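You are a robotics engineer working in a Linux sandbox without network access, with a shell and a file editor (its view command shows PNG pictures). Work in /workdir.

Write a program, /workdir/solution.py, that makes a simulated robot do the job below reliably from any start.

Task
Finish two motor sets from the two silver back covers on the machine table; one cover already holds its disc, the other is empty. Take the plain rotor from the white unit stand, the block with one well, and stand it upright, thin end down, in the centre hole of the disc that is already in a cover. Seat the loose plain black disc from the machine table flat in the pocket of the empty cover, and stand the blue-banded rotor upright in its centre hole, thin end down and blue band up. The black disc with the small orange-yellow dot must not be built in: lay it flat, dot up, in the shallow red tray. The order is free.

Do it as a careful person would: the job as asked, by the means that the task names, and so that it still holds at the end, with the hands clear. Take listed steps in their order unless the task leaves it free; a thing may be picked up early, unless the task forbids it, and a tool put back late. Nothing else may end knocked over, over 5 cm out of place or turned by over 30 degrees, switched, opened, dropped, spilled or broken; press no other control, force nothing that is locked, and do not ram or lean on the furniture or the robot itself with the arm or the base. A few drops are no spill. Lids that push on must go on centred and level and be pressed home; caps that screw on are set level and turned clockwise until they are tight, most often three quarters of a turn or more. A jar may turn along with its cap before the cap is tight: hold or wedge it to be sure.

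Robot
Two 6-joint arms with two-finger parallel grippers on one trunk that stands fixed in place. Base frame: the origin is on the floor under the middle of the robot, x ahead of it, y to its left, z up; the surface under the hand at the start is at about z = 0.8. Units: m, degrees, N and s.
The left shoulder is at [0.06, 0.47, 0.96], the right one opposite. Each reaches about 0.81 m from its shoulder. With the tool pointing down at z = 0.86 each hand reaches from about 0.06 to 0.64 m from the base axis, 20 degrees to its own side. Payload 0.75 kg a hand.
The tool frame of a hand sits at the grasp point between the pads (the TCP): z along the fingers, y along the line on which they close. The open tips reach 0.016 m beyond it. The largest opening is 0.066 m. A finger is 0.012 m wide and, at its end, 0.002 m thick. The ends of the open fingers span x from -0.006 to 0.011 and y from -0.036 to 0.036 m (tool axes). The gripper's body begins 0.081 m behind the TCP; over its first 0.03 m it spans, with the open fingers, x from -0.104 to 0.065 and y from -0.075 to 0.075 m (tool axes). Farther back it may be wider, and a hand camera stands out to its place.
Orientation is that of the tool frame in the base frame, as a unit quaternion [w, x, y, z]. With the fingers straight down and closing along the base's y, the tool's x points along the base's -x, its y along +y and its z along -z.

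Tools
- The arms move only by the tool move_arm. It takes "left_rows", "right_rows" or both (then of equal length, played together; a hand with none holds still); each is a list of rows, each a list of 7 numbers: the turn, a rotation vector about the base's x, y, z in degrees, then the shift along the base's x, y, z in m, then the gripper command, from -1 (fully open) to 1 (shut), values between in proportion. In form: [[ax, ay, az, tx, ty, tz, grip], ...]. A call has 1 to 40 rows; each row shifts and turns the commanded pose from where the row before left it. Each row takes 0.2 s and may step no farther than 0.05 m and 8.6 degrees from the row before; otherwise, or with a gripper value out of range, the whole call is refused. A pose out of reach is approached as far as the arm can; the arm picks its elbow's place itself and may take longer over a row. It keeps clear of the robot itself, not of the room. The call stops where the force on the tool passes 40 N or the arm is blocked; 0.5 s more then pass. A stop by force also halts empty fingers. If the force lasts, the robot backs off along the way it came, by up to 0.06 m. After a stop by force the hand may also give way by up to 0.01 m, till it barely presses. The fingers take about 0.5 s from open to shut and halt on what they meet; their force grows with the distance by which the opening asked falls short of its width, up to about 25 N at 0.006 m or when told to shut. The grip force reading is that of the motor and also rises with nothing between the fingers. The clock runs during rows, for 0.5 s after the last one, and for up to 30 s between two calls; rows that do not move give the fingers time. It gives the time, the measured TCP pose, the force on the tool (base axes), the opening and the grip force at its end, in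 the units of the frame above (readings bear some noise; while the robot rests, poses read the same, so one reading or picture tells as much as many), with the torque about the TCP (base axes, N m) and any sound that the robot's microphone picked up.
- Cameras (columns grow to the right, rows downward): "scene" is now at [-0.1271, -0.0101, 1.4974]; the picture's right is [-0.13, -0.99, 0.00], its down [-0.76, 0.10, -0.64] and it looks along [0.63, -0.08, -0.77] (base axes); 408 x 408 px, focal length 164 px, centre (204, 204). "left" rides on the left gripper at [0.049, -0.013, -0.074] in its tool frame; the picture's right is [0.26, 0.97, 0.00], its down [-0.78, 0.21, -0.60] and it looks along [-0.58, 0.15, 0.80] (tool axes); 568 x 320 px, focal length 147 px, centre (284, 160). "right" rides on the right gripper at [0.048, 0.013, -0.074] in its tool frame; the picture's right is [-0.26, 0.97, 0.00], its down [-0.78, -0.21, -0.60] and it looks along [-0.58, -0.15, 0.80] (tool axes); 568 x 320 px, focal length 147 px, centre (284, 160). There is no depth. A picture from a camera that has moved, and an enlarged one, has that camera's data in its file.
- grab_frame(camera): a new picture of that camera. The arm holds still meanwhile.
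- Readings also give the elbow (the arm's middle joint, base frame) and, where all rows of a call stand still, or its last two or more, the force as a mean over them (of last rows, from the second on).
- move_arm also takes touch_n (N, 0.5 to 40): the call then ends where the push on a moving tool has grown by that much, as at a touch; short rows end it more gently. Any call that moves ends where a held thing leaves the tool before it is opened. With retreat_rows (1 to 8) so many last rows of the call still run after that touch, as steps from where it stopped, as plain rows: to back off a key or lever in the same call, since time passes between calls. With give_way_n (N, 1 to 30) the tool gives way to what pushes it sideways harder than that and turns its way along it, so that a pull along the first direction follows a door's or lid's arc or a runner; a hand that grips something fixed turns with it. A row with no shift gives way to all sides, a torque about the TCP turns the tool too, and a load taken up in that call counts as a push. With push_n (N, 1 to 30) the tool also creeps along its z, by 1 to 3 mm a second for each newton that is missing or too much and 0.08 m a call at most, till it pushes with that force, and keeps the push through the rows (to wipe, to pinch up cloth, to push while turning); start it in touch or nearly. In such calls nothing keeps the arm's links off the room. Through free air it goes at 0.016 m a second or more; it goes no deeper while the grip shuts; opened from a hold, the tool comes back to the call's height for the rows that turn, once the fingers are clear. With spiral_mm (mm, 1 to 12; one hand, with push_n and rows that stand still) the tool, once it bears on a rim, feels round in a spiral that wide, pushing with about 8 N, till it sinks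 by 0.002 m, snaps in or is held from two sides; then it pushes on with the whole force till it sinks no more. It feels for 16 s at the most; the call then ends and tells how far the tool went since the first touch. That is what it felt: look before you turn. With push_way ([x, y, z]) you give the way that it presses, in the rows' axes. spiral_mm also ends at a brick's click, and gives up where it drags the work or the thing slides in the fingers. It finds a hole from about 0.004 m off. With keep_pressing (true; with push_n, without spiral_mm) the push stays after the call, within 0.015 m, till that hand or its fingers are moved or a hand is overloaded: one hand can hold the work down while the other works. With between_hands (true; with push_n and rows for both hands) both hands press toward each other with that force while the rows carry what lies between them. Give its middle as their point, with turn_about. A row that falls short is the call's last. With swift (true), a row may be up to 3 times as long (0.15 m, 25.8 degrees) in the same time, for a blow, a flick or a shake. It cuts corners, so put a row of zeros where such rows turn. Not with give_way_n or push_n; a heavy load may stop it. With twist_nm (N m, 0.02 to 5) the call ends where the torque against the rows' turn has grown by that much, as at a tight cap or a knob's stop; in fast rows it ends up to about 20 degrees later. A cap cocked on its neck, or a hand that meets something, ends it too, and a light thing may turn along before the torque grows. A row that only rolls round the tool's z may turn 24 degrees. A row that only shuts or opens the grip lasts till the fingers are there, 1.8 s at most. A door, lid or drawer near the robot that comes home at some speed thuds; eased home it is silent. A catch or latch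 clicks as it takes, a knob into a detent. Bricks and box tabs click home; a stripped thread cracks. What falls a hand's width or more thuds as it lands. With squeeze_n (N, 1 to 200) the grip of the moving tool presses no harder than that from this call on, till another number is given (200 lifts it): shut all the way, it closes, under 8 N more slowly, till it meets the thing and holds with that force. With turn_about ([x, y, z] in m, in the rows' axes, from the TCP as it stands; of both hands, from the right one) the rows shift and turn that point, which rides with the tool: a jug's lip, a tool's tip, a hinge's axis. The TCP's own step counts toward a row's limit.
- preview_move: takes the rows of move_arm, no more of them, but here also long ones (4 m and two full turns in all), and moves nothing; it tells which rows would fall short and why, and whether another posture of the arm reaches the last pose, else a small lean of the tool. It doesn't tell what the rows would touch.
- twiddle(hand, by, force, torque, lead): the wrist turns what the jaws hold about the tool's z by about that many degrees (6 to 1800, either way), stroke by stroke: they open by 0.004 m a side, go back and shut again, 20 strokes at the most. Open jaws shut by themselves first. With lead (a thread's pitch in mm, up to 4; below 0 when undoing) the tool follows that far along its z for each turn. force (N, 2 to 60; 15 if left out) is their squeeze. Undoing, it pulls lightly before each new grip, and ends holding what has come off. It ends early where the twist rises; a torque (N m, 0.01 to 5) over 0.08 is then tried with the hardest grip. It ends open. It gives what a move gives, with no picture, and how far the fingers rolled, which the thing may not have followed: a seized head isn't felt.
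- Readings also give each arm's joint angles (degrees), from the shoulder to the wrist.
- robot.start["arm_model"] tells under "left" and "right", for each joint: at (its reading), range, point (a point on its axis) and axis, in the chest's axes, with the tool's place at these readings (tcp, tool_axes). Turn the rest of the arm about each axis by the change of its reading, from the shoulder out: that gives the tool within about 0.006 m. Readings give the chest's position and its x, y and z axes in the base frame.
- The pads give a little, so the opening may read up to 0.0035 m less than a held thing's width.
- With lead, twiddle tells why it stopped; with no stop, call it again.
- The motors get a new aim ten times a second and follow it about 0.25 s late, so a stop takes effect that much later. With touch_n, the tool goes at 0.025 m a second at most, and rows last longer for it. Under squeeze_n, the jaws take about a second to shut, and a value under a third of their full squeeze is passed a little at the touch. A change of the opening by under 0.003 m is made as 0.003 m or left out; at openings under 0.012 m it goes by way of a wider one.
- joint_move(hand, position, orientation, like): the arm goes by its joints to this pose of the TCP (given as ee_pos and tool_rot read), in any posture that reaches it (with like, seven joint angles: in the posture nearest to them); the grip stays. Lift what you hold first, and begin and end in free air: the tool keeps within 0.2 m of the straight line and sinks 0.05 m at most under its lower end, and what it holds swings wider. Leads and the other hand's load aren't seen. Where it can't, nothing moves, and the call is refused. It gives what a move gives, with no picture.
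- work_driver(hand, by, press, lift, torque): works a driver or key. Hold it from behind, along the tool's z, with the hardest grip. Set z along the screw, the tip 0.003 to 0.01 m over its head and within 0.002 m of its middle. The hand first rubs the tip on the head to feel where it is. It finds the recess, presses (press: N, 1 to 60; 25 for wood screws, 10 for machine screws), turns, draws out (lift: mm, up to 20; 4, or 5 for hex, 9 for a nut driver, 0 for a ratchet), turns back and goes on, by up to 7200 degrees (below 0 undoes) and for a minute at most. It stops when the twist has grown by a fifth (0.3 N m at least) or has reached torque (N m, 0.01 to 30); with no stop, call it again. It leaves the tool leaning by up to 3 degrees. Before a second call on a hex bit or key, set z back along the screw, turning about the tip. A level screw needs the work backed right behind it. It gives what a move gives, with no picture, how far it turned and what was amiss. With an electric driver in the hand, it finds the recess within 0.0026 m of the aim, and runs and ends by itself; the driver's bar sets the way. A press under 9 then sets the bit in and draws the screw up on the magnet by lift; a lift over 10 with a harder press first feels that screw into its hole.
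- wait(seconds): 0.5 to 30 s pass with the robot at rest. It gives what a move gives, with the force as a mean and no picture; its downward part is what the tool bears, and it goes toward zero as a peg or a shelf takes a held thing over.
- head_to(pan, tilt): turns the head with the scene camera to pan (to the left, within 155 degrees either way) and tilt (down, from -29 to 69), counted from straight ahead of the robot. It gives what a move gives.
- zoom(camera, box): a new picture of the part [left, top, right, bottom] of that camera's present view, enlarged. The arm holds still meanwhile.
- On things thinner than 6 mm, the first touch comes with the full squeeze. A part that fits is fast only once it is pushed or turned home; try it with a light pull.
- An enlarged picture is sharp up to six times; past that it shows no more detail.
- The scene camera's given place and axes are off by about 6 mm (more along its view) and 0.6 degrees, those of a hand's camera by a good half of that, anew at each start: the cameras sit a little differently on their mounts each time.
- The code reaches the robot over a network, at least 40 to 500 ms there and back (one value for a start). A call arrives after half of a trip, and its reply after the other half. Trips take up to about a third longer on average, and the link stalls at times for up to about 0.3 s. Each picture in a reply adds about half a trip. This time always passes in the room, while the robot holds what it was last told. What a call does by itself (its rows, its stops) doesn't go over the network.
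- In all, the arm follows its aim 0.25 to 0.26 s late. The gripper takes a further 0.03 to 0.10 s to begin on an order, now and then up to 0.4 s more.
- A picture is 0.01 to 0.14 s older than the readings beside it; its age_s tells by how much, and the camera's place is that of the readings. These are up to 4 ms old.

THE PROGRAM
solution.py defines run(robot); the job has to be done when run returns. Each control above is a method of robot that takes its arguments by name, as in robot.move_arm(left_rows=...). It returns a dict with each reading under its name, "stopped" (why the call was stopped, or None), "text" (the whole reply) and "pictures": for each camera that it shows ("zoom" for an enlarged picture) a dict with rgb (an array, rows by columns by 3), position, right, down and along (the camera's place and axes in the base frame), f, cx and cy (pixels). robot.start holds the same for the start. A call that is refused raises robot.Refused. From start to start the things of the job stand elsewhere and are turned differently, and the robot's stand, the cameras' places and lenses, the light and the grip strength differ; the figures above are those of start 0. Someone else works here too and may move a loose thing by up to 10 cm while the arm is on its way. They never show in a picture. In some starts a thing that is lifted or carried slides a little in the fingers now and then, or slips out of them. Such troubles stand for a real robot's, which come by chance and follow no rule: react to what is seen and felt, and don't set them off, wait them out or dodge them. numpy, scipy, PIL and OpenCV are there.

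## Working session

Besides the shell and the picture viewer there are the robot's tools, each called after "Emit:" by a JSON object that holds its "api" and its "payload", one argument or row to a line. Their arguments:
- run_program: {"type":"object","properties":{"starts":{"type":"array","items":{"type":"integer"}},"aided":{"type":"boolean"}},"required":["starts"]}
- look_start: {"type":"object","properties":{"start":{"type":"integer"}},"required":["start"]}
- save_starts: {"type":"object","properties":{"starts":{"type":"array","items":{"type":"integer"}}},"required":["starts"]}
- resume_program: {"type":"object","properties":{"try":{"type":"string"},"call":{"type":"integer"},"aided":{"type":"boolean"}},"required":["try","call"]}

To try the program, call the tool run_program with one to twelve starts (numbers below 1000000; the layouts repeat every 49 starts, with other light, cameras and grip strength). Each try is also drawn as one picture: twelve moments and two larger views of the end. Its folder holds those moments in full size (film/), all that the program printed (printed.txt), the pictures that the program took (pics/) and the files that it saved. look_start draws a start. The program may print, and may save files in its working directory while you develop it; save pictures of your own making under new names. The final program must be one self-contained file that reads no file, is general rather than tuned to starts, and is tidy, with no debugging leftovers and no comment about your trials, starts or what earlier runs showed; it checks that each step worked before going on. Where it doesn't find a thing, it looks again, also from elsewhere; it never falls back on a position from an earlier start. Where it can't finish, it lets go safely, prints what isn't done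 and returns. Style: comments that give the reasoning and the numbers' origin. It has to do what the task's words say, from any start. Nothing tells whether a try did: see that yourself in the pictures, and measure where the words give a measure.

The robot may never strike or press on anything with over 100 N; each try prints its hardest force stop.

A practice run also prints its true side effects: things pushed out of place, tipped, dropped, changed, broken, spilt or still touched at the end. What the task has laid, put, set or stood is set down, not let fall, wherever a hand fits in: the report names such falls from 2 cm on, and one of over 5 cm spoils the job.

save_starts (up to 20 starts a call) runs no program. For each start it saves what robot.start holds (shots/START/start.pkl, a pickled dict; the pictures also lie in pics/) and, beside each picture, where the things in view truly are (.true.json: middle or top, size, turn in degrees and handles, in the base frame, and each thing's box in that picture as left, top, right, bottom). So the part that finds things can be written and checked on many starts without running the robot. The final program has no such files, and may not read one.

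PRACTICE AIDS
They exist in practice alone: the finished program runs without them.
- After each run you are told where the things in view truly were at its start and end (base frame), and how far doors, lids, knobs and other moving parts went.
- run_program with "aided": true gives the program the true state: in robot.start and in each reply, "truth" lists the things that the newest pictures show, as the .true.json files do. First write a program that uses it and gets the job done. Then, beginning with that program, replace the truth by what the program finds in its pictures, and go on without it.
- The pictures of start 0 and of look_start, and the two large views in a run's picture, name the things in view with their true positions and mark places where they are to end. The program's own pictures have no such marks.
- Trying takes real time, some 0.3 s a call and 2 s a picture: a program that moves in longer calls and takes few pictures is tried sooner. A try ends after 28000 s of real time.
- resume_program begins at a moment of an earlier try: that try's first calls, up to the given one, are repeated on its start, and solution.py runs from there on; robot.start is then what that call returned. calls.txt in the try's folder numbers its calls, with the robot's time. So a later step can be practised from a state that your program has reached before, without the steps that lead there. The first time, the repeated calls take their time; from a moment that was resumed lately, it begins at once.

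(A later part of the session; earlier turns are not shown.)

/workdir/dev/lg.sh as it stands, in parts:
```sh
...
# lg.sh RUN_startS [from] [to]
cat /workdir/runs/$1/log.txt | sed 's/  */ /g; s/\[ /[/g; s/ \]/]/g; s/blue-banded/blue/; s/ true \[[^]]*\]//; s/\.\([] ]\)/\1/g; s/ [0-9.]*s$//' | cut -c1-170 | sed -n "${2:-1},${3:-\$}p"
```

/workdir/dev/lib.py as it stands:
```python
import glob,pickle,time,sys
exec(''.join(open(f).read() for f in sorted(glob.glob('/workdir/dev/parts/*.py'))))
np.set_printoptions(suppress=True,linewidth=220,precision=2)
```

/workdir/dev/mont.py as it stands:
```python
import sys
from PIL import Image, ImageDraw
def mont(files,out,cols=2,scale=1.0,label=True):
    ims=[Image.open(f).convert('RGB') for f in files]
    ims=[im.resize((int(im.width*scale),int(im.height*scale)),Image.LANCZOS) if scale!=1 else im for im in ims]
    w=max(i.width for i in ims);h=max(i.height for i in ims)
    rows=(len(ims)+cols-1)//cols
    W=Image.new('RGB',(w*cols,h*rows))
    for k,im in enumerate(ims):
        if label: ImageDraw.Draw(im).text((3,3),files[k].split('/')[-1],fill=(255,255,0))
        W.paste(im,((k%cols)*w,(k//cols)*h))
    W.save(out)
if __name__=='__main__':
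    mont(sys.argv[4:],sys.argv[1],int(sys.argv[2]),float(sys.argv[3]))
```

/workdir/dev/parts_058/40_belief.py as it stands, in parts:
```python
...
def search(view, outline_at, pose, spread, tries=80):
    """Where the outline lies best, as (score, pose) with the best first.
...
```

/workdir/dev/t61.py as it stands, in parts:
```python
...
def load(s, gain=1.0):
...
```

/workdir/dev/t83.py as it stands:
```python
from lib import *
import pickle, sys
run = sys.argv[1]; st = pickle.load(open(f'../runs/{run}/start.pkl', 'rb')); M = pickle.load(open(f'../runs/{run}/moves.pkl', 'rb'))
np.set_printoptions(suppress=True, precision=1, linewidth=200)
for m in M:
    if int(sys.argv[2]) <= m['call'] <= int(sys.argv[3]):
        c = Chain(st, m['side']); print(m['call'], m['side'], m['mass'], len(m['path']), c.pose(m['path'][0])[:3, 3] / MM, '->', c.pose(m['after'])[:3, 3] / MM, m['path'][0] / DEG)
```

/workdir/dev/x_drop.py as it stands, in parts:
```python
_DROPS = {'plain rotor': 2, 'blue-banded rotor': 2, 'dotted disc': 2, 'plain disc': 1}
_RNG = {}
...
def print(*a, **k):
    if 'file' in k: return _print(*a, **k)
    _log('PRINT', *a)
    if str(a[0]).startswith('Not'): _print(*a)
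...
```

```bash
cd /workdir/dev; for s in 197 199; do echo == $s; grep -E "DROP|PRINT|TOW|TAKE|ASIDE|INHAND|find .*(rotor|disc)" ../runs/059_start$s/log.txt | sed 's/  */ /g; s/\[ /[/g; s/ \]/]/g; s/blue-banded/blue/; s/err \[[^]]*\]//' | grep -v provoked | uniq -f2 | cut -c1-150 | head -64; done
```

```text
== 197
 11.6 c11 find plain disc Disc  tilt 0.0/0 true [0.308, -0.147, 0.804]
 11.6 c11 find dotted disc Disc  tilt 0.0/0 true [0.323, 0.053, 0.806]
 11.6 c11 find blue rotor BlueRotor  tilt 90.0/90 true [0.455, -0.303, 0.82]
 11.6 c11 TAKE plain rotor left lean 50
 81.3 c27 DROP plain rotor 16/43 [374.8 199.2 881.3] tilt 59
 84.6 c29 PRINT the plain rotor is not in the fingers, which read 0 mm
 92.0 c38 find plain rotor MISSING
 205.3 c73 TAKE plain disc right lean 5
 234.0 c88 DROP plain disc 14/18 [431.2 -100.6 863.2] tilt 0
 237.4 c90 PRINT the plain disc is not in the fingers, which read 0 mm
 245.8 c99 find plain disc SeatedDisc  tilt 3.0/0 true [0.428, -0.102, 0.828]
 245.8 c99 find plain rotor MISSING
 293.7 c114 TAKE dotted disc right lean 35
 307.4 c122 PRINT the right camera does not show the dotted disc where it should be
 317.2 c130 find dotted disc Disc  tilt 0.0/0 true [0.328, -0.043, 0.806]
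 317.2 c130 find plain rotor MISSING
 317.2 c130 TAKE dotted disc right lean 35
 373.4 c148 DROP dotted disc 18/35 [514.8 -76.1 904.2] tilt 15
 376.9 c150 PRINT the dotted disc is not in the fingers, which read 0 mm
 386.1 c159 find dotted disc SeatedDisc  tilt 3.0/31 true [0.513, -0.07, 0.82]
 386.1 c159 find plain rotor MISSING
 386.1 c159 TOW
 386.1 c159 PRINT no hand can bring the dotted disc to its place
 386.1 c166 find dotted disc SeatedDisc  tilt 3.0/31 true [0.513, -0.07, 0.82]
 386.1 c166 find plain rotor MISSING
 386.1 c166 TAKE blue rotor right lean 55
 470.4 c181 PRINT the right arm stopped: stopped in row 7 (right hand): the held thing left the tool; the commanded pose is now the measured one
 470.4 c181 PRINT the blue rotor is not in the fingers, which read 0 mm
 479.1 c190 find blue rotor BlueRotor  tilt 90.0/90 true [0.428, -0.303, 0.82]
 479.1 c190 find plain rotor MISSING
 479.1 c190 TOW
 479.1 c190 TAKE blue rotor right lean 90
 535.8 c203 TOWED
 535.8 c203 TAKE blue rotor right lean 50
 555.3 c213 ASIDE blue rotor [[-0.5 -0.9 0.]
 580.1 c218 PRINT the right arm stopped: stopped in row 31 (right hand): the force on the tool passed its limit at 40 N (the readings are from after t
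 586.1 c220 PRINT the right arm stopped: stopped in row 21 (right hand): the force on the tool passed its limit at 40 N (the readings are from after t
 602.1 c223 DROP blue rotor 33/46 [338.9 -31.9 914.6] tilt 28
 605.3 c225 PRINT the blue rotor is not in the fingers, which read 0 mm
 613.7 c234 find blue rotor MISSING
 613.7 c234 find plain rotor MISSING
 613.7 c234 TAKE dotted disc right lean 15
 665.3 c246 ASIDE dotted disc [[0. 0. 1.]
 672.8 c248 PRINT the right arm stopped: stopped in row 15 (right hand): the held thing left the tool; the commanded pose is now the measured one
 672.8 c248 PRINT the dotted disc is not in the fingers, which read 0 mm
 681.6 c257 find dotted disc Disc  tilt 0.0/31 true [0.513, -0.07, 0.82]
 681.6 c257 find blue rotor MISSING
 681.6 c257 find plain rotor Rotor  tilt 41.9/90 true [0.626, 0.896, 0.02]
 681.6 c257 TAKE plain rotor left lean 45
 723.3 c261 PRINT the left camera does not show the plain rotor where it should be
 731.4 c269 find blue rotor MISSING
 731.4 c269 find plain rotor MISSING
 731.4 c269 TAKE dotted disc right lean 35
 795.5 c288 DROP dotted disc 10/30 [468. -6. 908.3] tilt 5
 798.9 c290 PRINT the dotted disc is not in the fingers, which read 0 mm
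 807.5 c299 find dotted disc Disc  tilt 0.0/31 true [0.513, -0.07, 0.82]
 807.5 c299 find blue rotor MISSING
 807.5 c299 find plain rotor MISSING
 807.5 c299 TAKE dotted disc right lean 25
 860.1 c311 ASIDE dotted disc [[0. 0. 1.]
 878.4 c319 TAKE dotted disc right lean 35
 933.6 c364 find blue rotor MISSING
 933.6 c364 find plain rotor MISSING
 978.2 c382 find blue rotor MISSING
== 199
 10.0 c13 find plain disc Disc  tilt 0.0/0 true [0.307, -0.188, 0.804]
 10.0 c13 find dotted disc Disc  tilt 0.0/0 true [0.305, 0.024, 0.806]
 10.0 c13 find blue rotor BlueRotor  tilt 90.0/90 true [0.455, -0.302, 0.82]
 10.0 c13 TAKE plain rotor left lean 50
 79.9 c30 DROP plain rotor 33/45 [366.3 173.4 903.5] tilt 30
 82.8 c32 PRINT the plain rotor is not in the fingers, which read 0 mm
 89.2 c43 find dotted disc Disc  tilt 0.0/0 true [0.293, 0.009, 0.806]
 89.2 c43 find plain rotor Rotor  tilt 90.0/90 true [0.369, 0.048, 0.82]
 89.2 c43 TAKE plain rotor left lean 90
 119.3 c54 ASIDE plain rotor [[0.5 -0.9 0.]
 142.9 c63 TAKE plain rotor left lean 65
 170.7 c79 DROP plain rotor 21/30 [339.3 141.5 899.1] tilt 29
 171.7 c80 PRINT the left arm stopped: stopped in row 2 (left hand): the force on the tool passed its limit at 40 N (the readings are from after the s
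 171.7 c82 INHAND plain rotor local [7.5 0.5 6.9]  tilt 29.1/89 true [0.279, 0.063, 0.82]
 171.7 c82 PRINT the plain rotor has slid in the fingers, which read 66 mm
 171.7 c86 INHAND plain rotor local [8.2 0. 6.7]  tilt 29.1/90 true [0.187, 0.112, 0.065]
 171.7 c86 PRINT the left camera does not show the plain rotor where it should be
 171.7 c90 INHAND plain rotor local [8.2 0. 6.7]  tilt 29.1/90 true [0.187, 0.112, 0.065]
 171.7 c90 PRINT the left camera does not show the plain rotor where it should be
 171.7 c94 INHAND plain rotor local [8.2 0. 6.7]  tilt 29.1/90 true [0.187, 0.112, 0.065]
 171.7 c94 PRINT the left camera does not show the plain rotor where it should be
 171.7 c98 INHAND plain rotor local [8.2 0. 6.7]  tilt 29.1/90 true [0.187, 0.112, 0.065]
 171.7 c98 PRINT the left camera does not show the plain rotor where it should be
 171.7 c98 ASIDE plain rotor None
 257.8 c115 find plain rotor MISSING
 285.4 c128 find plain rotor Rotor  tilt 28.2/90 true [0.187, 0.112, 0.065]
 323.0 c129 TAKE plain disc left lean 35
 365.0 c147 PRINT the left arm stopped: stopped in row 11 (left hand): the force on the tool passed its limit at 40 N (the readings are from after the
 368.1 c149 PRINT the left arm stopped: stopped in row 10 (left hand): the force on the tool passed its limit at 40 N (the readings are from after the
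 406.3 c179 TAKE dotted disc right lean 15
 440.3 c195 DROP dotted disc 2/38 [297.6 17.4 884.8] tilt 3
 443.2 c197 PRINT the dotted disc is not in the fingers, which read 0 mm
 453.3 c208 find dotted disc Disc  tilt 0.0/0 true [0.292, 0.01, 0.806]
 453.3 c208 TAKE dotted disc right lean 5
 487.1 c223 DROP dotted disc 4/38 [296.8 20.8 917.6] tilt 6
 490.1 c225 PRINT the dotted disc is not in the fingers, which read 0 mm
 499.2 c236 find dotted disc Disc  tilt 0.0/0 true [0.296, 0.019, 0.806]
 499.2 c236 TAKE dotted disc right lean 15
 552.6 c262 TOW
 552.6 c262 TAKE blue rotor right lean 90
 578.7 c276 TOWED
 578.7 c276 TOW
 578.7 c276 TAKE blue rotor right lean 90
 604.8 c289 TOWED
 604.8 c289 TOW
 604.8 c289 TAKE blue rotor right lean 90
 630.5 c302 TOWED
 637.5 c303 TAKE plain rotor left lean 45
 647.4 c307 PRINT the left camera does not show the plain rotor where it should be
 657.0 c317 find plain rotor MISSING
 657.0 c317 TAKE blue rotor right lean 60
 706.7 c331 DROP blue rotor 12/30 [424.3 -203.1 888.5] tilt 63
 709.6 c333 PRINT the blue rotor is not in the fingers, which read 0 mm
 717.3 c344 find blue rotor BlueRotor  tilt 90.0/90 true [0.422, -0.197, 0.82]
 717.3 c344 find plain rotor MISSING
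 717.3 c344 TAKE blue rotor right lean 65
 779.4 c359 DROP blue rotor 25/29 [426.2 -96.5 922.5] tilt 9
 782.4 c361 PRINT the blue rotor is not in the fingers, which read 0 mm
 789.8 c372 find blue rotor BlueRotor  tilt 81.7/82 true [0.517, -0.144, 0.826]
 789.8 c372 find plain rotor MISSING
 789.8 c372 TAKE blue rotor right lean 75
 894.3 c424 find plain rotor MISSING
1140.6 c541 PRINT Not done: the plain rotor is not seen in place in the built-in disc.
```

```bash
cd /workdir/dev; f() { grep -E " c($2) " ../runs/059_start$1/log.txt | sed 's/  */ /g; s/\[ /[/g; s/ \]/]/g; s/blue-banded/blue/; s/ [0-9.]*s$//' | cut -c1-175; }; f 197 '9[9]|10[0-9]|11[0-3]' | grep -v "scene \(stand\|tray\|filled\|blue\|built\)"| head -32; echo; f 197 '21[3-9]|22[0-2]' | head -20;  python3 t83.py 059_start197 212 224; echo; f 199 '14[3-9]|15[01]'; python3 t83.py 059_start199 140 152
```

```text
 245.8 c99 v034 scene empty cover ok f917 sup 0.74 n 53 sur 0.3 err [4.4 1.3 -0.2] tilt 0.1/0 true [0.461, -0.1, 0.812]
 245.8 c99 v035 scene dotted disc ok f917 sup 1.00 n 104 sur 0.2 err [3.7 1.8 -0.1] tilt 0.0/0 true [0.323, 0.052, 0.806]
 245.8 c99 find plain disc SeatedDisc err [12.1 -0.1 -8.8] tilt 3.0/0 true [0.428, -0.102, 0.828]
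 245.8 c99 find plain rotor MISSING
 245.8 c99 STOCK done [0, 0, 0, 0]
 245.8 c99 PUSH
 273.5 c100 travel right to [465.2 -98.7 890.4] miss [-1.9 -0.2 0.5 0.4 0. 0.] q [41.9 39.1 62.6 2.1 73.5 -2.2] zero [0.5 0.3 0.2 -1.5 -1. -0.6]
 273.5 c101 v037 right empty cover ok f364 sup 0.71 n 34 sur 1.7 err [3.6 0.8 -0.2] tilt 0.1/0 true [0.461, -0.1, 0.812]
 273.5 c101 v038 right plain disc ok f364 sup 1.00 n 40 sur 1.9 err [3.7 1.1 0.7] tilt 0.8/0 true [0.428, -0.102, 0.828]
 273.5 c102 v039 right plain disc ok f882 sup 1.00 n 40 sur 0.4 err [3.7 1.1 0.6] tilt 0.7/0 true [0.428, -0.102, 0.828]
 273.5 c102 seat False [-32.6 -5. 33.4]
 277.1 c103 travel right to [471.6 -90. 873.3] miss [0.6 -0.9 0.4 0. -0.2 0.2] q [42.1 43.3 58.6 1.7 73.6 -2.] zero [0.4 0.1 0.4 -1.4 -1.1 -0.7]
 277.1 c103 fingers right True [-1.1 1.4 0. 0.1 -0.2 -0.1]
 277.1 c104 v040 right empty cover ok f323 sup 0.88 n 35 sur 0.8 err [3.3 1.1 -0.2] tilt 0.1/0 true [0.461, -0.1, 0.812]
 277.1 c104 v041 right plain disc ok f323 sup 1.00 n 40 sur 0.8 err [3.6 1.2 0.6] tilt 0.8/0 true [0.428, -0.102, 0.828]
 279.5 c105 jaws 0 -> 0.0
 281.9 c106 line miss [0.1 -0.7 -2.6 -0. 0.2] F [-8 -9 -4] over -2.3
 283.6 c107 edge miss [0.6 -0.3 1.3 -0.1 0.3] F [4 4 0]
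 285.2 c108 edge miss [0.2 1.5 0.6 0. 0.1] F [-4 -3 -3]
 288.9 c109 line miss [-0.5 -0.7 -1.3 -0.1 0.1] F [-12 -10 -4] over -2.0
 291.3 c110 line miss [-0.5 -0.2 -1.1 -0.2 0.1] F [-12 -11 -5] over -2.1
 293.7 c111 jaws 66 -> 65.9
 293.7 c112 v042 right empty cover ok f302 sup 0.63 n 43 sur 1.3 err [3.3 0.6 -0.2] tilt 0.1/0 true [0.461, -0.1, 0.812]
 293.7 c112 v043 right plain disc ok f302 sup 0.53 n 21 sur 1.4 err [34.5 1.6 -13.] tilt 3.2/0 true [0.428, -0.102, 0.828]
 293.7 c113 v044 right plain disc ok f882 sup 0.55 n 22 sur 1.3 err [34.8 1.7 -14.5] tilt 4.3/0 true [0.428, -0.102, 0.828]

 555.3 c213 v099 right blue rotor HELD ok f154 sup 0.72 n 100 sur 1.0 err [2.3 -1.1 -2.3] tilt 89.7/90 true [0.442, -0.302, 0.82]
 555.3 c213 taken; grip error [-1.6 0.2 -1. -0.2 0.2 -0.]
 555.3 c213 ASIDE blue rotor [[-0.5 -0.9 0.]
 555.3 c213 DRAG [-30. -0. -0.]
 558.8 c214 line miss [1.9 0.5 0.2 0.1 -0.4] F [4 1 -5] over -2.4
 558.8 c215 v100 right blue rotor HELD ok f156 sup 0.75 n 105 sur 0.5 err [2.1 -1. -2.7] tilt 89.7/90 true [0.414, -0.301, 0.82]
 563.0 c216 line miss [1.4 1.6 2.6 0. -0.4] F [8 1 -10] over -0.8
 563.0 c216 relieved q [20.3 40.3 75.2 11.5 102.8 16.3] over -0.8 limit 10.7
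 580.1 c218 PRINT the right arm stopped: stopped in row 31 (right hand): the force on the tool passed its limit at 40 N (the readings are from after the stop); the commanded p
 580.1 c218 SET blue rotor
 580.1 c219 v101 right blue rotor HELD ok f157 sup 0.71 n 99 sur 0.9 err [0.4 -3.1 -0.8] tilt 93.5/94 true [0.328, 0.193, 0.904]
 586.1 c220 PRINT the right arm stopped: stopped in row 21 (right hand): the force on the tool passed its limit at 40 N (the readings are from after the stop); the commanded p
 586.1 c220 SET blue rotor
 586.1 c221 v102 right blue rotor HELD ok f159 sup 0.67 n 96 sur 1.2 err [-0.9 -3.5 1.3] tilt 55.8/56 true [0.342, -0.006, 0.882]
 593.2 c222 relieved q [69.3 58.2 60.5 -50.6 123.6 -165.2] over 0.1 limit 10.7
214 right 0.65 8 [ 437.6 -301.2  825.1] -> [ 409.7 -300.4  825.2] [ 18.6  49.4  67.   11.8 102.6  16.9]
216 right 0.65 12 [ 409.6 -300.2  825.1] -> [ 410.7 -298.9  868.1] [20.3 44.5 76.5 11.1 97.8 15.2]
222 right 0.65 25 [344.9  -3.4 884.4] -> [ 322.4 -139.4  884.4] [  69.3   57.3   36.9  -31.    99.9 -165.4]
223 right 0.65 34 [ 322.4 -139.4  884.4] -> [339.4 -34.5 926.6] [  69.3   58.2   60.5  -50.6  123.6 -165.2]

 355.6 c143 v075 left plain disc HELD ok f555 sup 0.88 n 82 sur 0.3 err [-1.5 1.7 -0.3] tilt 0.3/0 true [0.306, -0.188, 0.805]
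 355.6 c143 taken; grip error [-0.8 -0.1 0. 0.3 0.3 0.]
 355.6 c143 SET plain disc
 359.0 c144 line miss [0.1 -0.5 3.7 -0.2 -0.2] F [0 -2 -4] over -0.1
 359.0 c145 v076 left plain disc HELD ok f588 sup 0.86 n 80 sur 0.1 err [-1. 1.8 0.1] tilt 0.3/0 true [0.305, -0.188, 0.843]
 361.6 c146 relieved q [65.2 61.5 30.9 13.7 65.7 -28.5] over -0.2 limit 10.7
 365.0 c147 PRINT the left arm stopped: stopped in row 11 (left hand): the force on the tool passed its limit at 40 N (the readings are from after the stop); the commanded pos
 365.0 c147 SET plain disc
 365.0 c148 v077 left plain disc HELD ok f588 sup 0.75 n 70 sur 0.0 err [-1.5 1.2 0.8] tilt 5.6/6 true [0.304, -0.167, 0.993]
 365.0 c148 relieved q [65.2 49.1 29.7 13.7 66.2 -28.5] over -0.7 limit 10.7
 368.1 c149 PRINT the left arm stopped: stopped in row 10 (left hand): the force on the tool passed its limit at 40 N (the readings are from after the stop); the commanded pos
 368.1 c149 SET plain disc
 368.1 c150 v078 left plain disc HELD ok f588 sup 0.74 n 69 sur 0.1 err [-1.6 1.1 -0.1] tilt 9.8/10 true [0.303, -0.165, 1.047]
 368.1 c150 relieved q [65.2 45. 29.2 13.8 65.8 -28.5] over -0.9 limit 10.7
 372.5 c151 travel left to [441.7 -95.3 875.2] miss [0.1 -0.6 -4.1 0.2 0.3 -0.] q [54.8 53.2 47.4 5. 44.7 -4.8] zero [0.4 -0.1 0.4 -1.2 0.2 -1.9]
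141 left 0 2 [ 307.8 -181.1  823.1] -> [ 307.8 -182.   822.4] [ 64.9  64.2  35.5  19.8  49.8 -30.9]
144 left 0.15 10 [ 307.6 -181.5  822.2] -> [ 307.4 -181.7  860.9] [ 65.1  64.2  35.6  18.9  49.5 -30.2]
146 left 0.15 5 [ 306.8 -181.3  860.6] -> [ 300.8 -153.3  858.5] [ 65.2  61.5  33.6  17.8  53.8 -28.5]
151 left 0.15 13 [ 301.6 -156.5 1063.3] -> [444.9 -96.3 873.4] [ 65.2  45.   29.2  13.8  65.8 -28.5]
```

```bash
cd /workdir/dev; for s in 201 202; do echo == $s; grep -E "DROP|PRINT|TOW|TAKE|ASIDE|INHAND|PUSH|seat |find .*(rotor|disc)" ../runs/059_start$s/log.txt | sed 's/  */ /g; s/\[ /[/g; s/ \]/]/g; s/blue-banded/blue/' | grep -vE "provoked|not in the fingers| c1[0-3] |MISSING" | cut -c1-130 | head -42; done
echo; cat > t90.py <<'E'
import glob,re,numpy as np
rows=[]
for f in sorted(glob.glob('../runs/0[3-5]*/log.txt')):
    L=open(f).read().splitlines()
    for i,l in enumerate(L):
        if ' seat True' in l:
            for k in range(i-1,i-6,-1):
                pass
            c=[x for x in L[i-4:i] if 'plain disc' in x and ' sup ' in x]
            # the look before the last cover look
            m=[re.search(r'f(\d+) sup ([\d.]+) n (\d+).*true \[(.*)\]',x) for x in c]
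            m=[x for x in m if x]
            if m: rows.append((max(m,key=lambda x:int(x[1])).groups(),f[8:20]))
s=np.array([float(r[0][1]) for r in rows]); print(len(s),np.percentile(s,[0,1,2,5,10,50]))
for r in sorted(rows,key=lambda r:float(r[0][1]))[:10]: print(r)
E
python3 t90.py
```

```text
== 201
 75.2 c29 DROP plain rotor 7/11 [428.6 150.1 922.7] tilt 11
 78.3 c33 INHAND plain rotor local [49.7 -0.2 45.9] err [1.9 7.6 1.5] tilt 11.2/12 true [0.419, 0.141, 0.879]
 78.3 c33 PRINT the plain rotor has slid in the fingers, which read 18 mm
 93.6 c36 DROP plain rotor 3/5 [451.2 164.4 917.1] tilt 5
 103.9 c47 find plain rotor Rotor err [-7.5 5.6 8.8] tilt 106.4/106 true [0.528, 0.236, 0.831]
 103.9 c47 TAKE plain rotor left lean 65
 192.1 c82 TAKE plain disc right lean 5
 227.7 c103 DROP plain disc 19/25 [495.3 -167.7 867.8] tilt 0
 239.3 c114 find plain disc SeatedDisc err [14.3 4.3 -8.1] tilt 2.8/0 true [0.489, -0.169, 0.828]
 239.3 c114 PUSH
 250.9 c117 seat False [-30.3 -16.3 31.3]
 270.1 c125 PRINT the plain disc does not show in the pocket
 278.2 c133 find plain disc SeatedDisc err [8.1 4.5 -3.5] tilt 2.3/0 true [0.517, -0.173, 0.828]
 278.2 c133 PUSH
 289.5 c136 seat False [-1.9 -18.7 34.]
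 304.6 c146 PRINT the plain disc does not show in the pocket
 315.7 c155 find plain disc SeatedDisc err [7.6 4.3 -3.5] tilt 2.4/0 true [0.517, -0.173, 0.828]
 315.7 c155 TAKE dotted disc right lean 35
 356.8 c175 DROP dotted disc 12/30 [518.6 -128.6 875.5] tilt 15
 369.6 c186 find dotted disc Disc err [0.3 3.9 2.2] tilt 25.2/25 true [0.517, -0.091, 0.818]
 369.6 c186 TAKE dotted disc right lean 35
 415.9 c206 DROP dotted disc 9/15 [649.6 -184.3 879.6] tilt 9
 428.7 c217 find dotted disc Disc err [3.6 5.3 -0.2] tilt 0.0/0 true [0.64, -0.181, 0.806]
 428.7 c217 TOW
 460.8 c227 TOWED
 460.8 c227 PUSH
 464.6 c231 seat True [-0.5 0.6 22.]
 464.6 c231 TAKE blue rotor right lean 60
 500.6 c246 DROP blue rotor 22/29 [488. -150.4 912.9] tilt 20
 511.4 c257 find blue rotor BlueRotor err [-0.6 5.4 0.] tilt 90.0/90 true [0.505, -0.059, 0.82]
 511.4 c257 TOW
 511.4 c257 TAKE blue rotor right lean 90
 554.3 c270 TOWED
 554.3 c270 TAKE blue rotor right lean 65
 589.6 c287 DROP blue rotor 22/42 [343.3 -103.6 938.4] tilt 66
 684.8 c334 TAKE dotted disc right lean 35
 735.9 c364 find dotted disc Disc err [2.1 4.9 -0.2] tilt 0.0/0 true [0.625, -0.177, 0.806]
 735.9 c364 TAKE dotted disc right lean 35
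 806.4 c395 find dotted disc Disc err [1.8 4.5 -0.2] tilt 0.0/0 true [0.607, -0.185, 0.806]
 806.4 c395 TAKE dotted disc right lean 35
 861.2 c419 find dotted disc Disc err [1.6 4.2 -0.2] tilt 0.0/0 true [0.604, -0.183, 0.806]
 861.2 c419 TAKE dotted disc right lean 35
== 202
 79.9 c30 DROP plain rotor 43/44 [416.8 228.3 923.9] tilt 1
 90.1 c43 find plain rotor Rotor err [-1.7 0.4 5.] tilt 93.5/96 true [0.337, 0.15, 0.822]
 90.1 c43 TAKE plain rotor left lean 55
 139.1 c58 DROP plain rotor 14/37 [333.7 200.1 895.6] tilt 65
 149.9 c71 find plain rotor Rotor err [2.9 0.9 -0.] tilt 90.0/90 true [0.332, 0.198, 0.82]
 149.9 c71 TAKE plain rotor left lean 60
 227.4 c105 TAKE plain disc right lean 15
 251.1 c120 DROP plain disc 8/10 [437. -139.1 863.7] tilt 0
 260.9 c133 find plain disc SeatedDisc err [12.8 -0.6 -7.5] tilt 3.7/0 true [0.432, -0.139, 0.828]
 260.9 c133 PUSH
 269.7 c136 seat False [-14.5 29.9 36.7]
 289.3 c148 seat True [0.3 -0.3 22.]
 289.3 c148 TAKE dotted disc right lean 35
 315.6 c166 DROP dotted disc 3/27 [338.3 65. 896.] tilt 5
 327.8 c179 find dotted disc Disc err [5.6 1.4 -0.2] tilt 0.0/0 true [0.336, 0.068, 0.806]
 327.8 c179 TAKE dotted disc right lean 25
 357.0 c195 DROP dotted disc 6/25 [386.3 61.2 911.9] tilt 5
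 368.0 c208 find dotted disc Disc err [6.1 1.5 -0.2] tilt 0.0/0 true [0.384, 0.056, 0.806]
 368.0 c208 TAKE dotted disc right lean 35
 412.1 c232 TAKE blue rotor right lean 55
 439.8 c247 DROP blue rotor 6/30 [400.8 -230.2 877.3] tilt 82
 450.6 c260 find blue rotor BlueRotor err [2.8 1.6 0.] tilt 90.0/90 true [0.423, -0.314, 0.82]
 450.6 c260 TAKE blue rotor right lean 60
 485.0 c272 DROP blue rotor 17/31 [414.1 -211. 897.1] tilt 49
 749.7 c459 PRINT Not done: the blue rotor is not seen in place in the plain disc.

182 [0.55 1.   1.   1.   1.   1.  ]
(('882', '0.55', '22', '0.428, -0.102, 0.828'), '059_start197')
(('883', '1.00', '40', '0.495, -0.076, 0.817'), '030_start18/')
(('881', '1.00', '40', '0.492, -0.156, 0.817'), '030_start2/l')
(('882', '1.00', '40', '0.49, -0.046, 0.817'), '030_start28/')
(('881', '1.00', '40', '0.484, -0.176, 0.817'), '031_start24/')
(('882', '1.00', '40', '0.438, -0.088, 0.817'), '031_start25/')
(('882', '1.00', '40', '0.472, -0.066, 0.817'), '031_start26/')
(('882', '1.00', '40', '0.451, -0.138, 0.817'), '031_start27/')
(('882', '1.00', '40', '0.489, -0.047, 0.817'), '031_start28/')
(('882', '1.00', '40', '0.453, -0.147, 0.817'), '031_start29/')
```

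```bash
cd /workdir/dev; f() { grep -E " c($2) " ../runs/059_start$1/log.txt | sed 's/  */ /g; s/\[ /[/g; s/ \]/]/g; s/blue-banded/blue/; s/ [0-9.]*s$//' | cut -c1-175; }; f 201 '21[7-9]|22[0-7]' | grep -v "scene" | head -20; echo;  f 201 '33[4-9]|34[0-9]|35[0-5]' | grep -v "scene" | head -40; grep -E "PRINT" ../runs/059_start201/log.txt | tail -8 | cut -c1-150
```

```text
 428.7 c217 find dotted disc Disc err [3.6 5.3 -0.2] tilt 0.0/0 true [0.64, -0.181, 0.806]
 428.7 c217 STOCK done [1, 0, 0, 0]
 428.7 c217 TOW
 441.8 c218 travel right to [636.9 -175.7 859.] miss [1. -0.4 4.3 -0.1 -0.3 0.] q [30.4 49.9 53.4 -16.8 52.7 37.3] zero [1.2 0.3 -0.1 -3. -1. 3.2]
 441.8 c218 fingers right True [2.9 1. 8.6 0.1 0.1 0.2]
 441.8 c219 v115 right dotted disc ok f185 sup 0.97 n 101 sur 1.3 err [2. 4.3 -0.1] tilt 0.0/0 true [0.64, -0.181, 0.806]
 443.9 c220 jaws 0 -> 0.0
 446.1 c221 line miss [-1.2 -0.8 -1.6 -0.1 0.4] F [-14 -8 -1] over -1.7
 447.6 c222 edge miss [0.7 -0.3 0.6 -1.2 -0.7] F [0 -1 -2]
 450.4 c223 line miss [2.2 0.5 3.8 0.2 -0.6] F [3 3 0] over -1.7
 456.5 c224 line miss [10.6 -10. 6.7 -0.2 -0.8] F [14 3 3] over -1.6
 458.8 c225 line miss [1.5 -0.6 -1.5 0.1 -0.1] F [6 4 -1] over -1.7
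 460.8 c226 jaws 66 -> 65.9
 460.8 c227 v116 right dotted disc ok f321 sup 0.96 n 100 sur 3.4 err [0.3 7.8 0.3] tilt 0.7/0 true [0.63, -0.154, 0.806]
 460.8 c227 TOWED
 460.8 c227 PUSH

 684.8 c334 travel left to [330. 440. 1040.] miss [1.6 -0.1 -0.5 0.4 0.2 -0.3] q [7.6 -15.2 109.6 -2.5 85.5 5.2] zero [-1. -0.6 1.1 2.1 -0.1 0.9]
 684.8 c334 TAKE dotted disc right lean 35
 686.9 c335 jaws 66 -> 65.9
 699.0 c337 travel right to [626.1 -147.7 884.8] miss [-4.2 0.2 -0.9 -0.3 0.1 -0.1] q [36.5 53. 44.9 -27.4 63.7 58.2] zero [1.3 0.3 -0.1 -2.7 -0.8 3.4]
 699.0 c337 fingers right True [3. 0.9 8.4 -0. 0. 0.1]
 699.0 c338 v166 right dotted disc ok f397 sup 0.97 n 101 sur 0.9 err [0.4 4.5 0.7] tilt 0.8/0 true [0.63, -0.154, 0.806]
 701.9 c339 line miss [-0.8 0. 4.7 -0.2 0.] F [-19 -14 2] over -1.5
 701.9 c340 v167 right dotted disc ok f415 sup 0.95 n 99 sur 0.8 err [0.2 4.5 0.7] tilt 0.8/0 true [0.63, -0.154, 0.806]
 704.0 c341 edge miss [2. 1.8 4.2 0.4 -0.4] F [19 15 6]
 705.6 c342 edge miss [0.5 0.9 4.5 0. -0.3] F [-15 -9 2]
 707.2 c343 edge miss [1.1 1.1 4. 0.3 -0.8] F [18 15 6]
 708.8 c344 edge miss [0.9 0.9 4. 0.4 -1.3] F [-6 -4 3]
 710.3 c345 edge miss [1.1 0.9 3.9 0.3 -1.6] F [17 14 6]
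 711.9 c346 edge miss [1.4 0.6 3.9 0.8 -1.] F [-6 -5 3]
 714.0 c347 line miss [5.1 1.9 16.7 0.8 -1.6] F [13 12 12] over -1.5
 714.0 c348 v168 right dotted disc ok f385 sup 0.95 n 99 sur 1.0 err [0.4 4.5 0.7] tilt 0.8/0 true [0.63, -0.154, 0.806]
 716.1 c349 edge miss [5.2 1.7 18.7 1.5 -2.6] F [-10 -7 14]
 717.6 c350 edge miss [5.9 2. 18.8 0.7 -2.3] F [11 8 17]
 719.2 c351 edge miss [6.3 1.6 18.9 1.1 -3.1] F [-14 -10 15]
 721.0 c352 edge miss [6.7 1.8 19. 0.8 -2.5] F [2 0 20]
 722.5 c353 edge miss [7.3 1.8 18.5 1. -3.3] F [5 3 20]
 724.1 c354 edge miss [6.9 1.3 18.4 1.3 -2.8] F [9 5 19]
 725.6 c355 jaws 0 -> 0.0
 725.6 c355 PRINT the dotted disc is not in the fingers, which read 0 mm
 592.7 c289 PRINT the blue-banded rotor is not in the fingers, which read 0 mm
 725.6 c355 PRINT the dotted disc is not in the fingers, which read 0 mm
 793.2 c385 PRINT the dotted disc is not in the fingers, which read 0 mm
 848.6 c409 PRINT the dotted disc is not in the fingers, which read 0 mm
 908.2 c437 PRINT the dotted disc is not in the fingers, which read 0 mm
 969.2 c465 PRINT the right arm stopped: stopped in row 4 (right hand): the force on the tool passed its limit at 40 N (the readings are from after th
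1178.8 c601 PRINT Not done: the dotted disc is not seen in place in the tray.
1178.8 c601 PRINT Not done: the blue-banded rotor is not seen in place in the plain disc.
```

```bash
cd /workdir/dev; python3 mont.py /tmp/m.png 2 1.0 ../runs/059_start201/v166.png ../runs/059_start201/v168.png ../runs/059_start201/v115.png ../runs/059_start201/v116.png; ls ../runs/059_start201/film | head -20; ls ../shots | head -3; python3 - <<'E'
import json,glob
for f in sorted(glob.glob('/workdir/shots/0/*/*.true.json')+glob.glob('/workdir/shots/0/*.true.json')):
    d=json.load(open(f)); 
    for t in (d if isinstance(d,list) else d.get('things',d)):
        if isinstance(t,dict): print({k:v for k,v in t.items() if k in('name','centre','top','size')})
    break
E
```

```text
00_0s.png
01_72s.png
02_127s.png
03_210s.png
04_315s.png
05_412s.png
06_601s.png
07_736s.png
08_861s.png
09_978s.png
10_1094s.png
11_1182s.png
0
1
10
{'name': 'rotor', 'centre': [0.477, 0.065, 0.912], 'size': [0.04, 0.04, 0.16]}
{'name': 'inertia disc bore', 'top': [0.415, 0.23, 0.798], 'size': [0.014, 0.014]}
{'name': 'inertia disc', 'centre': [0.358, -0.09, 0.804], 'size': [0.059, 0.059, 0.009]}
{'name': 'back cover pocket', 'top': [0.466, -0.138, 0.813], 'size': [0.063, 0.063]}
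{'name': 'blue banded rotor', 'centre': [0.455, -0.253, 0.82], 'size': [0.04, 0.04, 0.16]}
{'name': 'inertia disc bore', 'top': [0.358, -0.09, 0.785], 'size': [0.014, 0.014]}
{'name': 'test disc', 'centre': [0.353, 0.067, 0.806], 'size': [0.059, 0.059, 0.012]}
{'name': 'red reject tray', 'top': [0.658, -0.267, 0.803], 'size': [0.152, 0.142]}
{'name': 'white unit stand', 'centre': [0.477, 0.065, 0.834], 'size': [0.11, 0.11, 0.068]}
{'name': 'inertia disc', 'centre': [0.415, 0.23, 0.817], 'size': [0.059, 0.059, 0.009]}
{'name': 'back cover', 'centre': [0.415, 0.23, 0.812], 'size': [0.08, 0.08, 0.024]}
{'name': 'back cover', 'centre': [0.466, -0.138, 0.812], 'size': [0.08, 0.08, 0.024]}
{'name': 'press power switch', 'centre': [0.576, 0.25, 0.844]}
{'name': 'red emergency stop', 'centre': [0.615, 0.195, 0.858]}
{'name': 'counter reset button', 'centre': [0.572, 0.3, 0.839]}
{'name': 'green rack', 'centre': [0.595, 0.01, 0.811], 'size': [0.22, 0.11, 0.022]}
```

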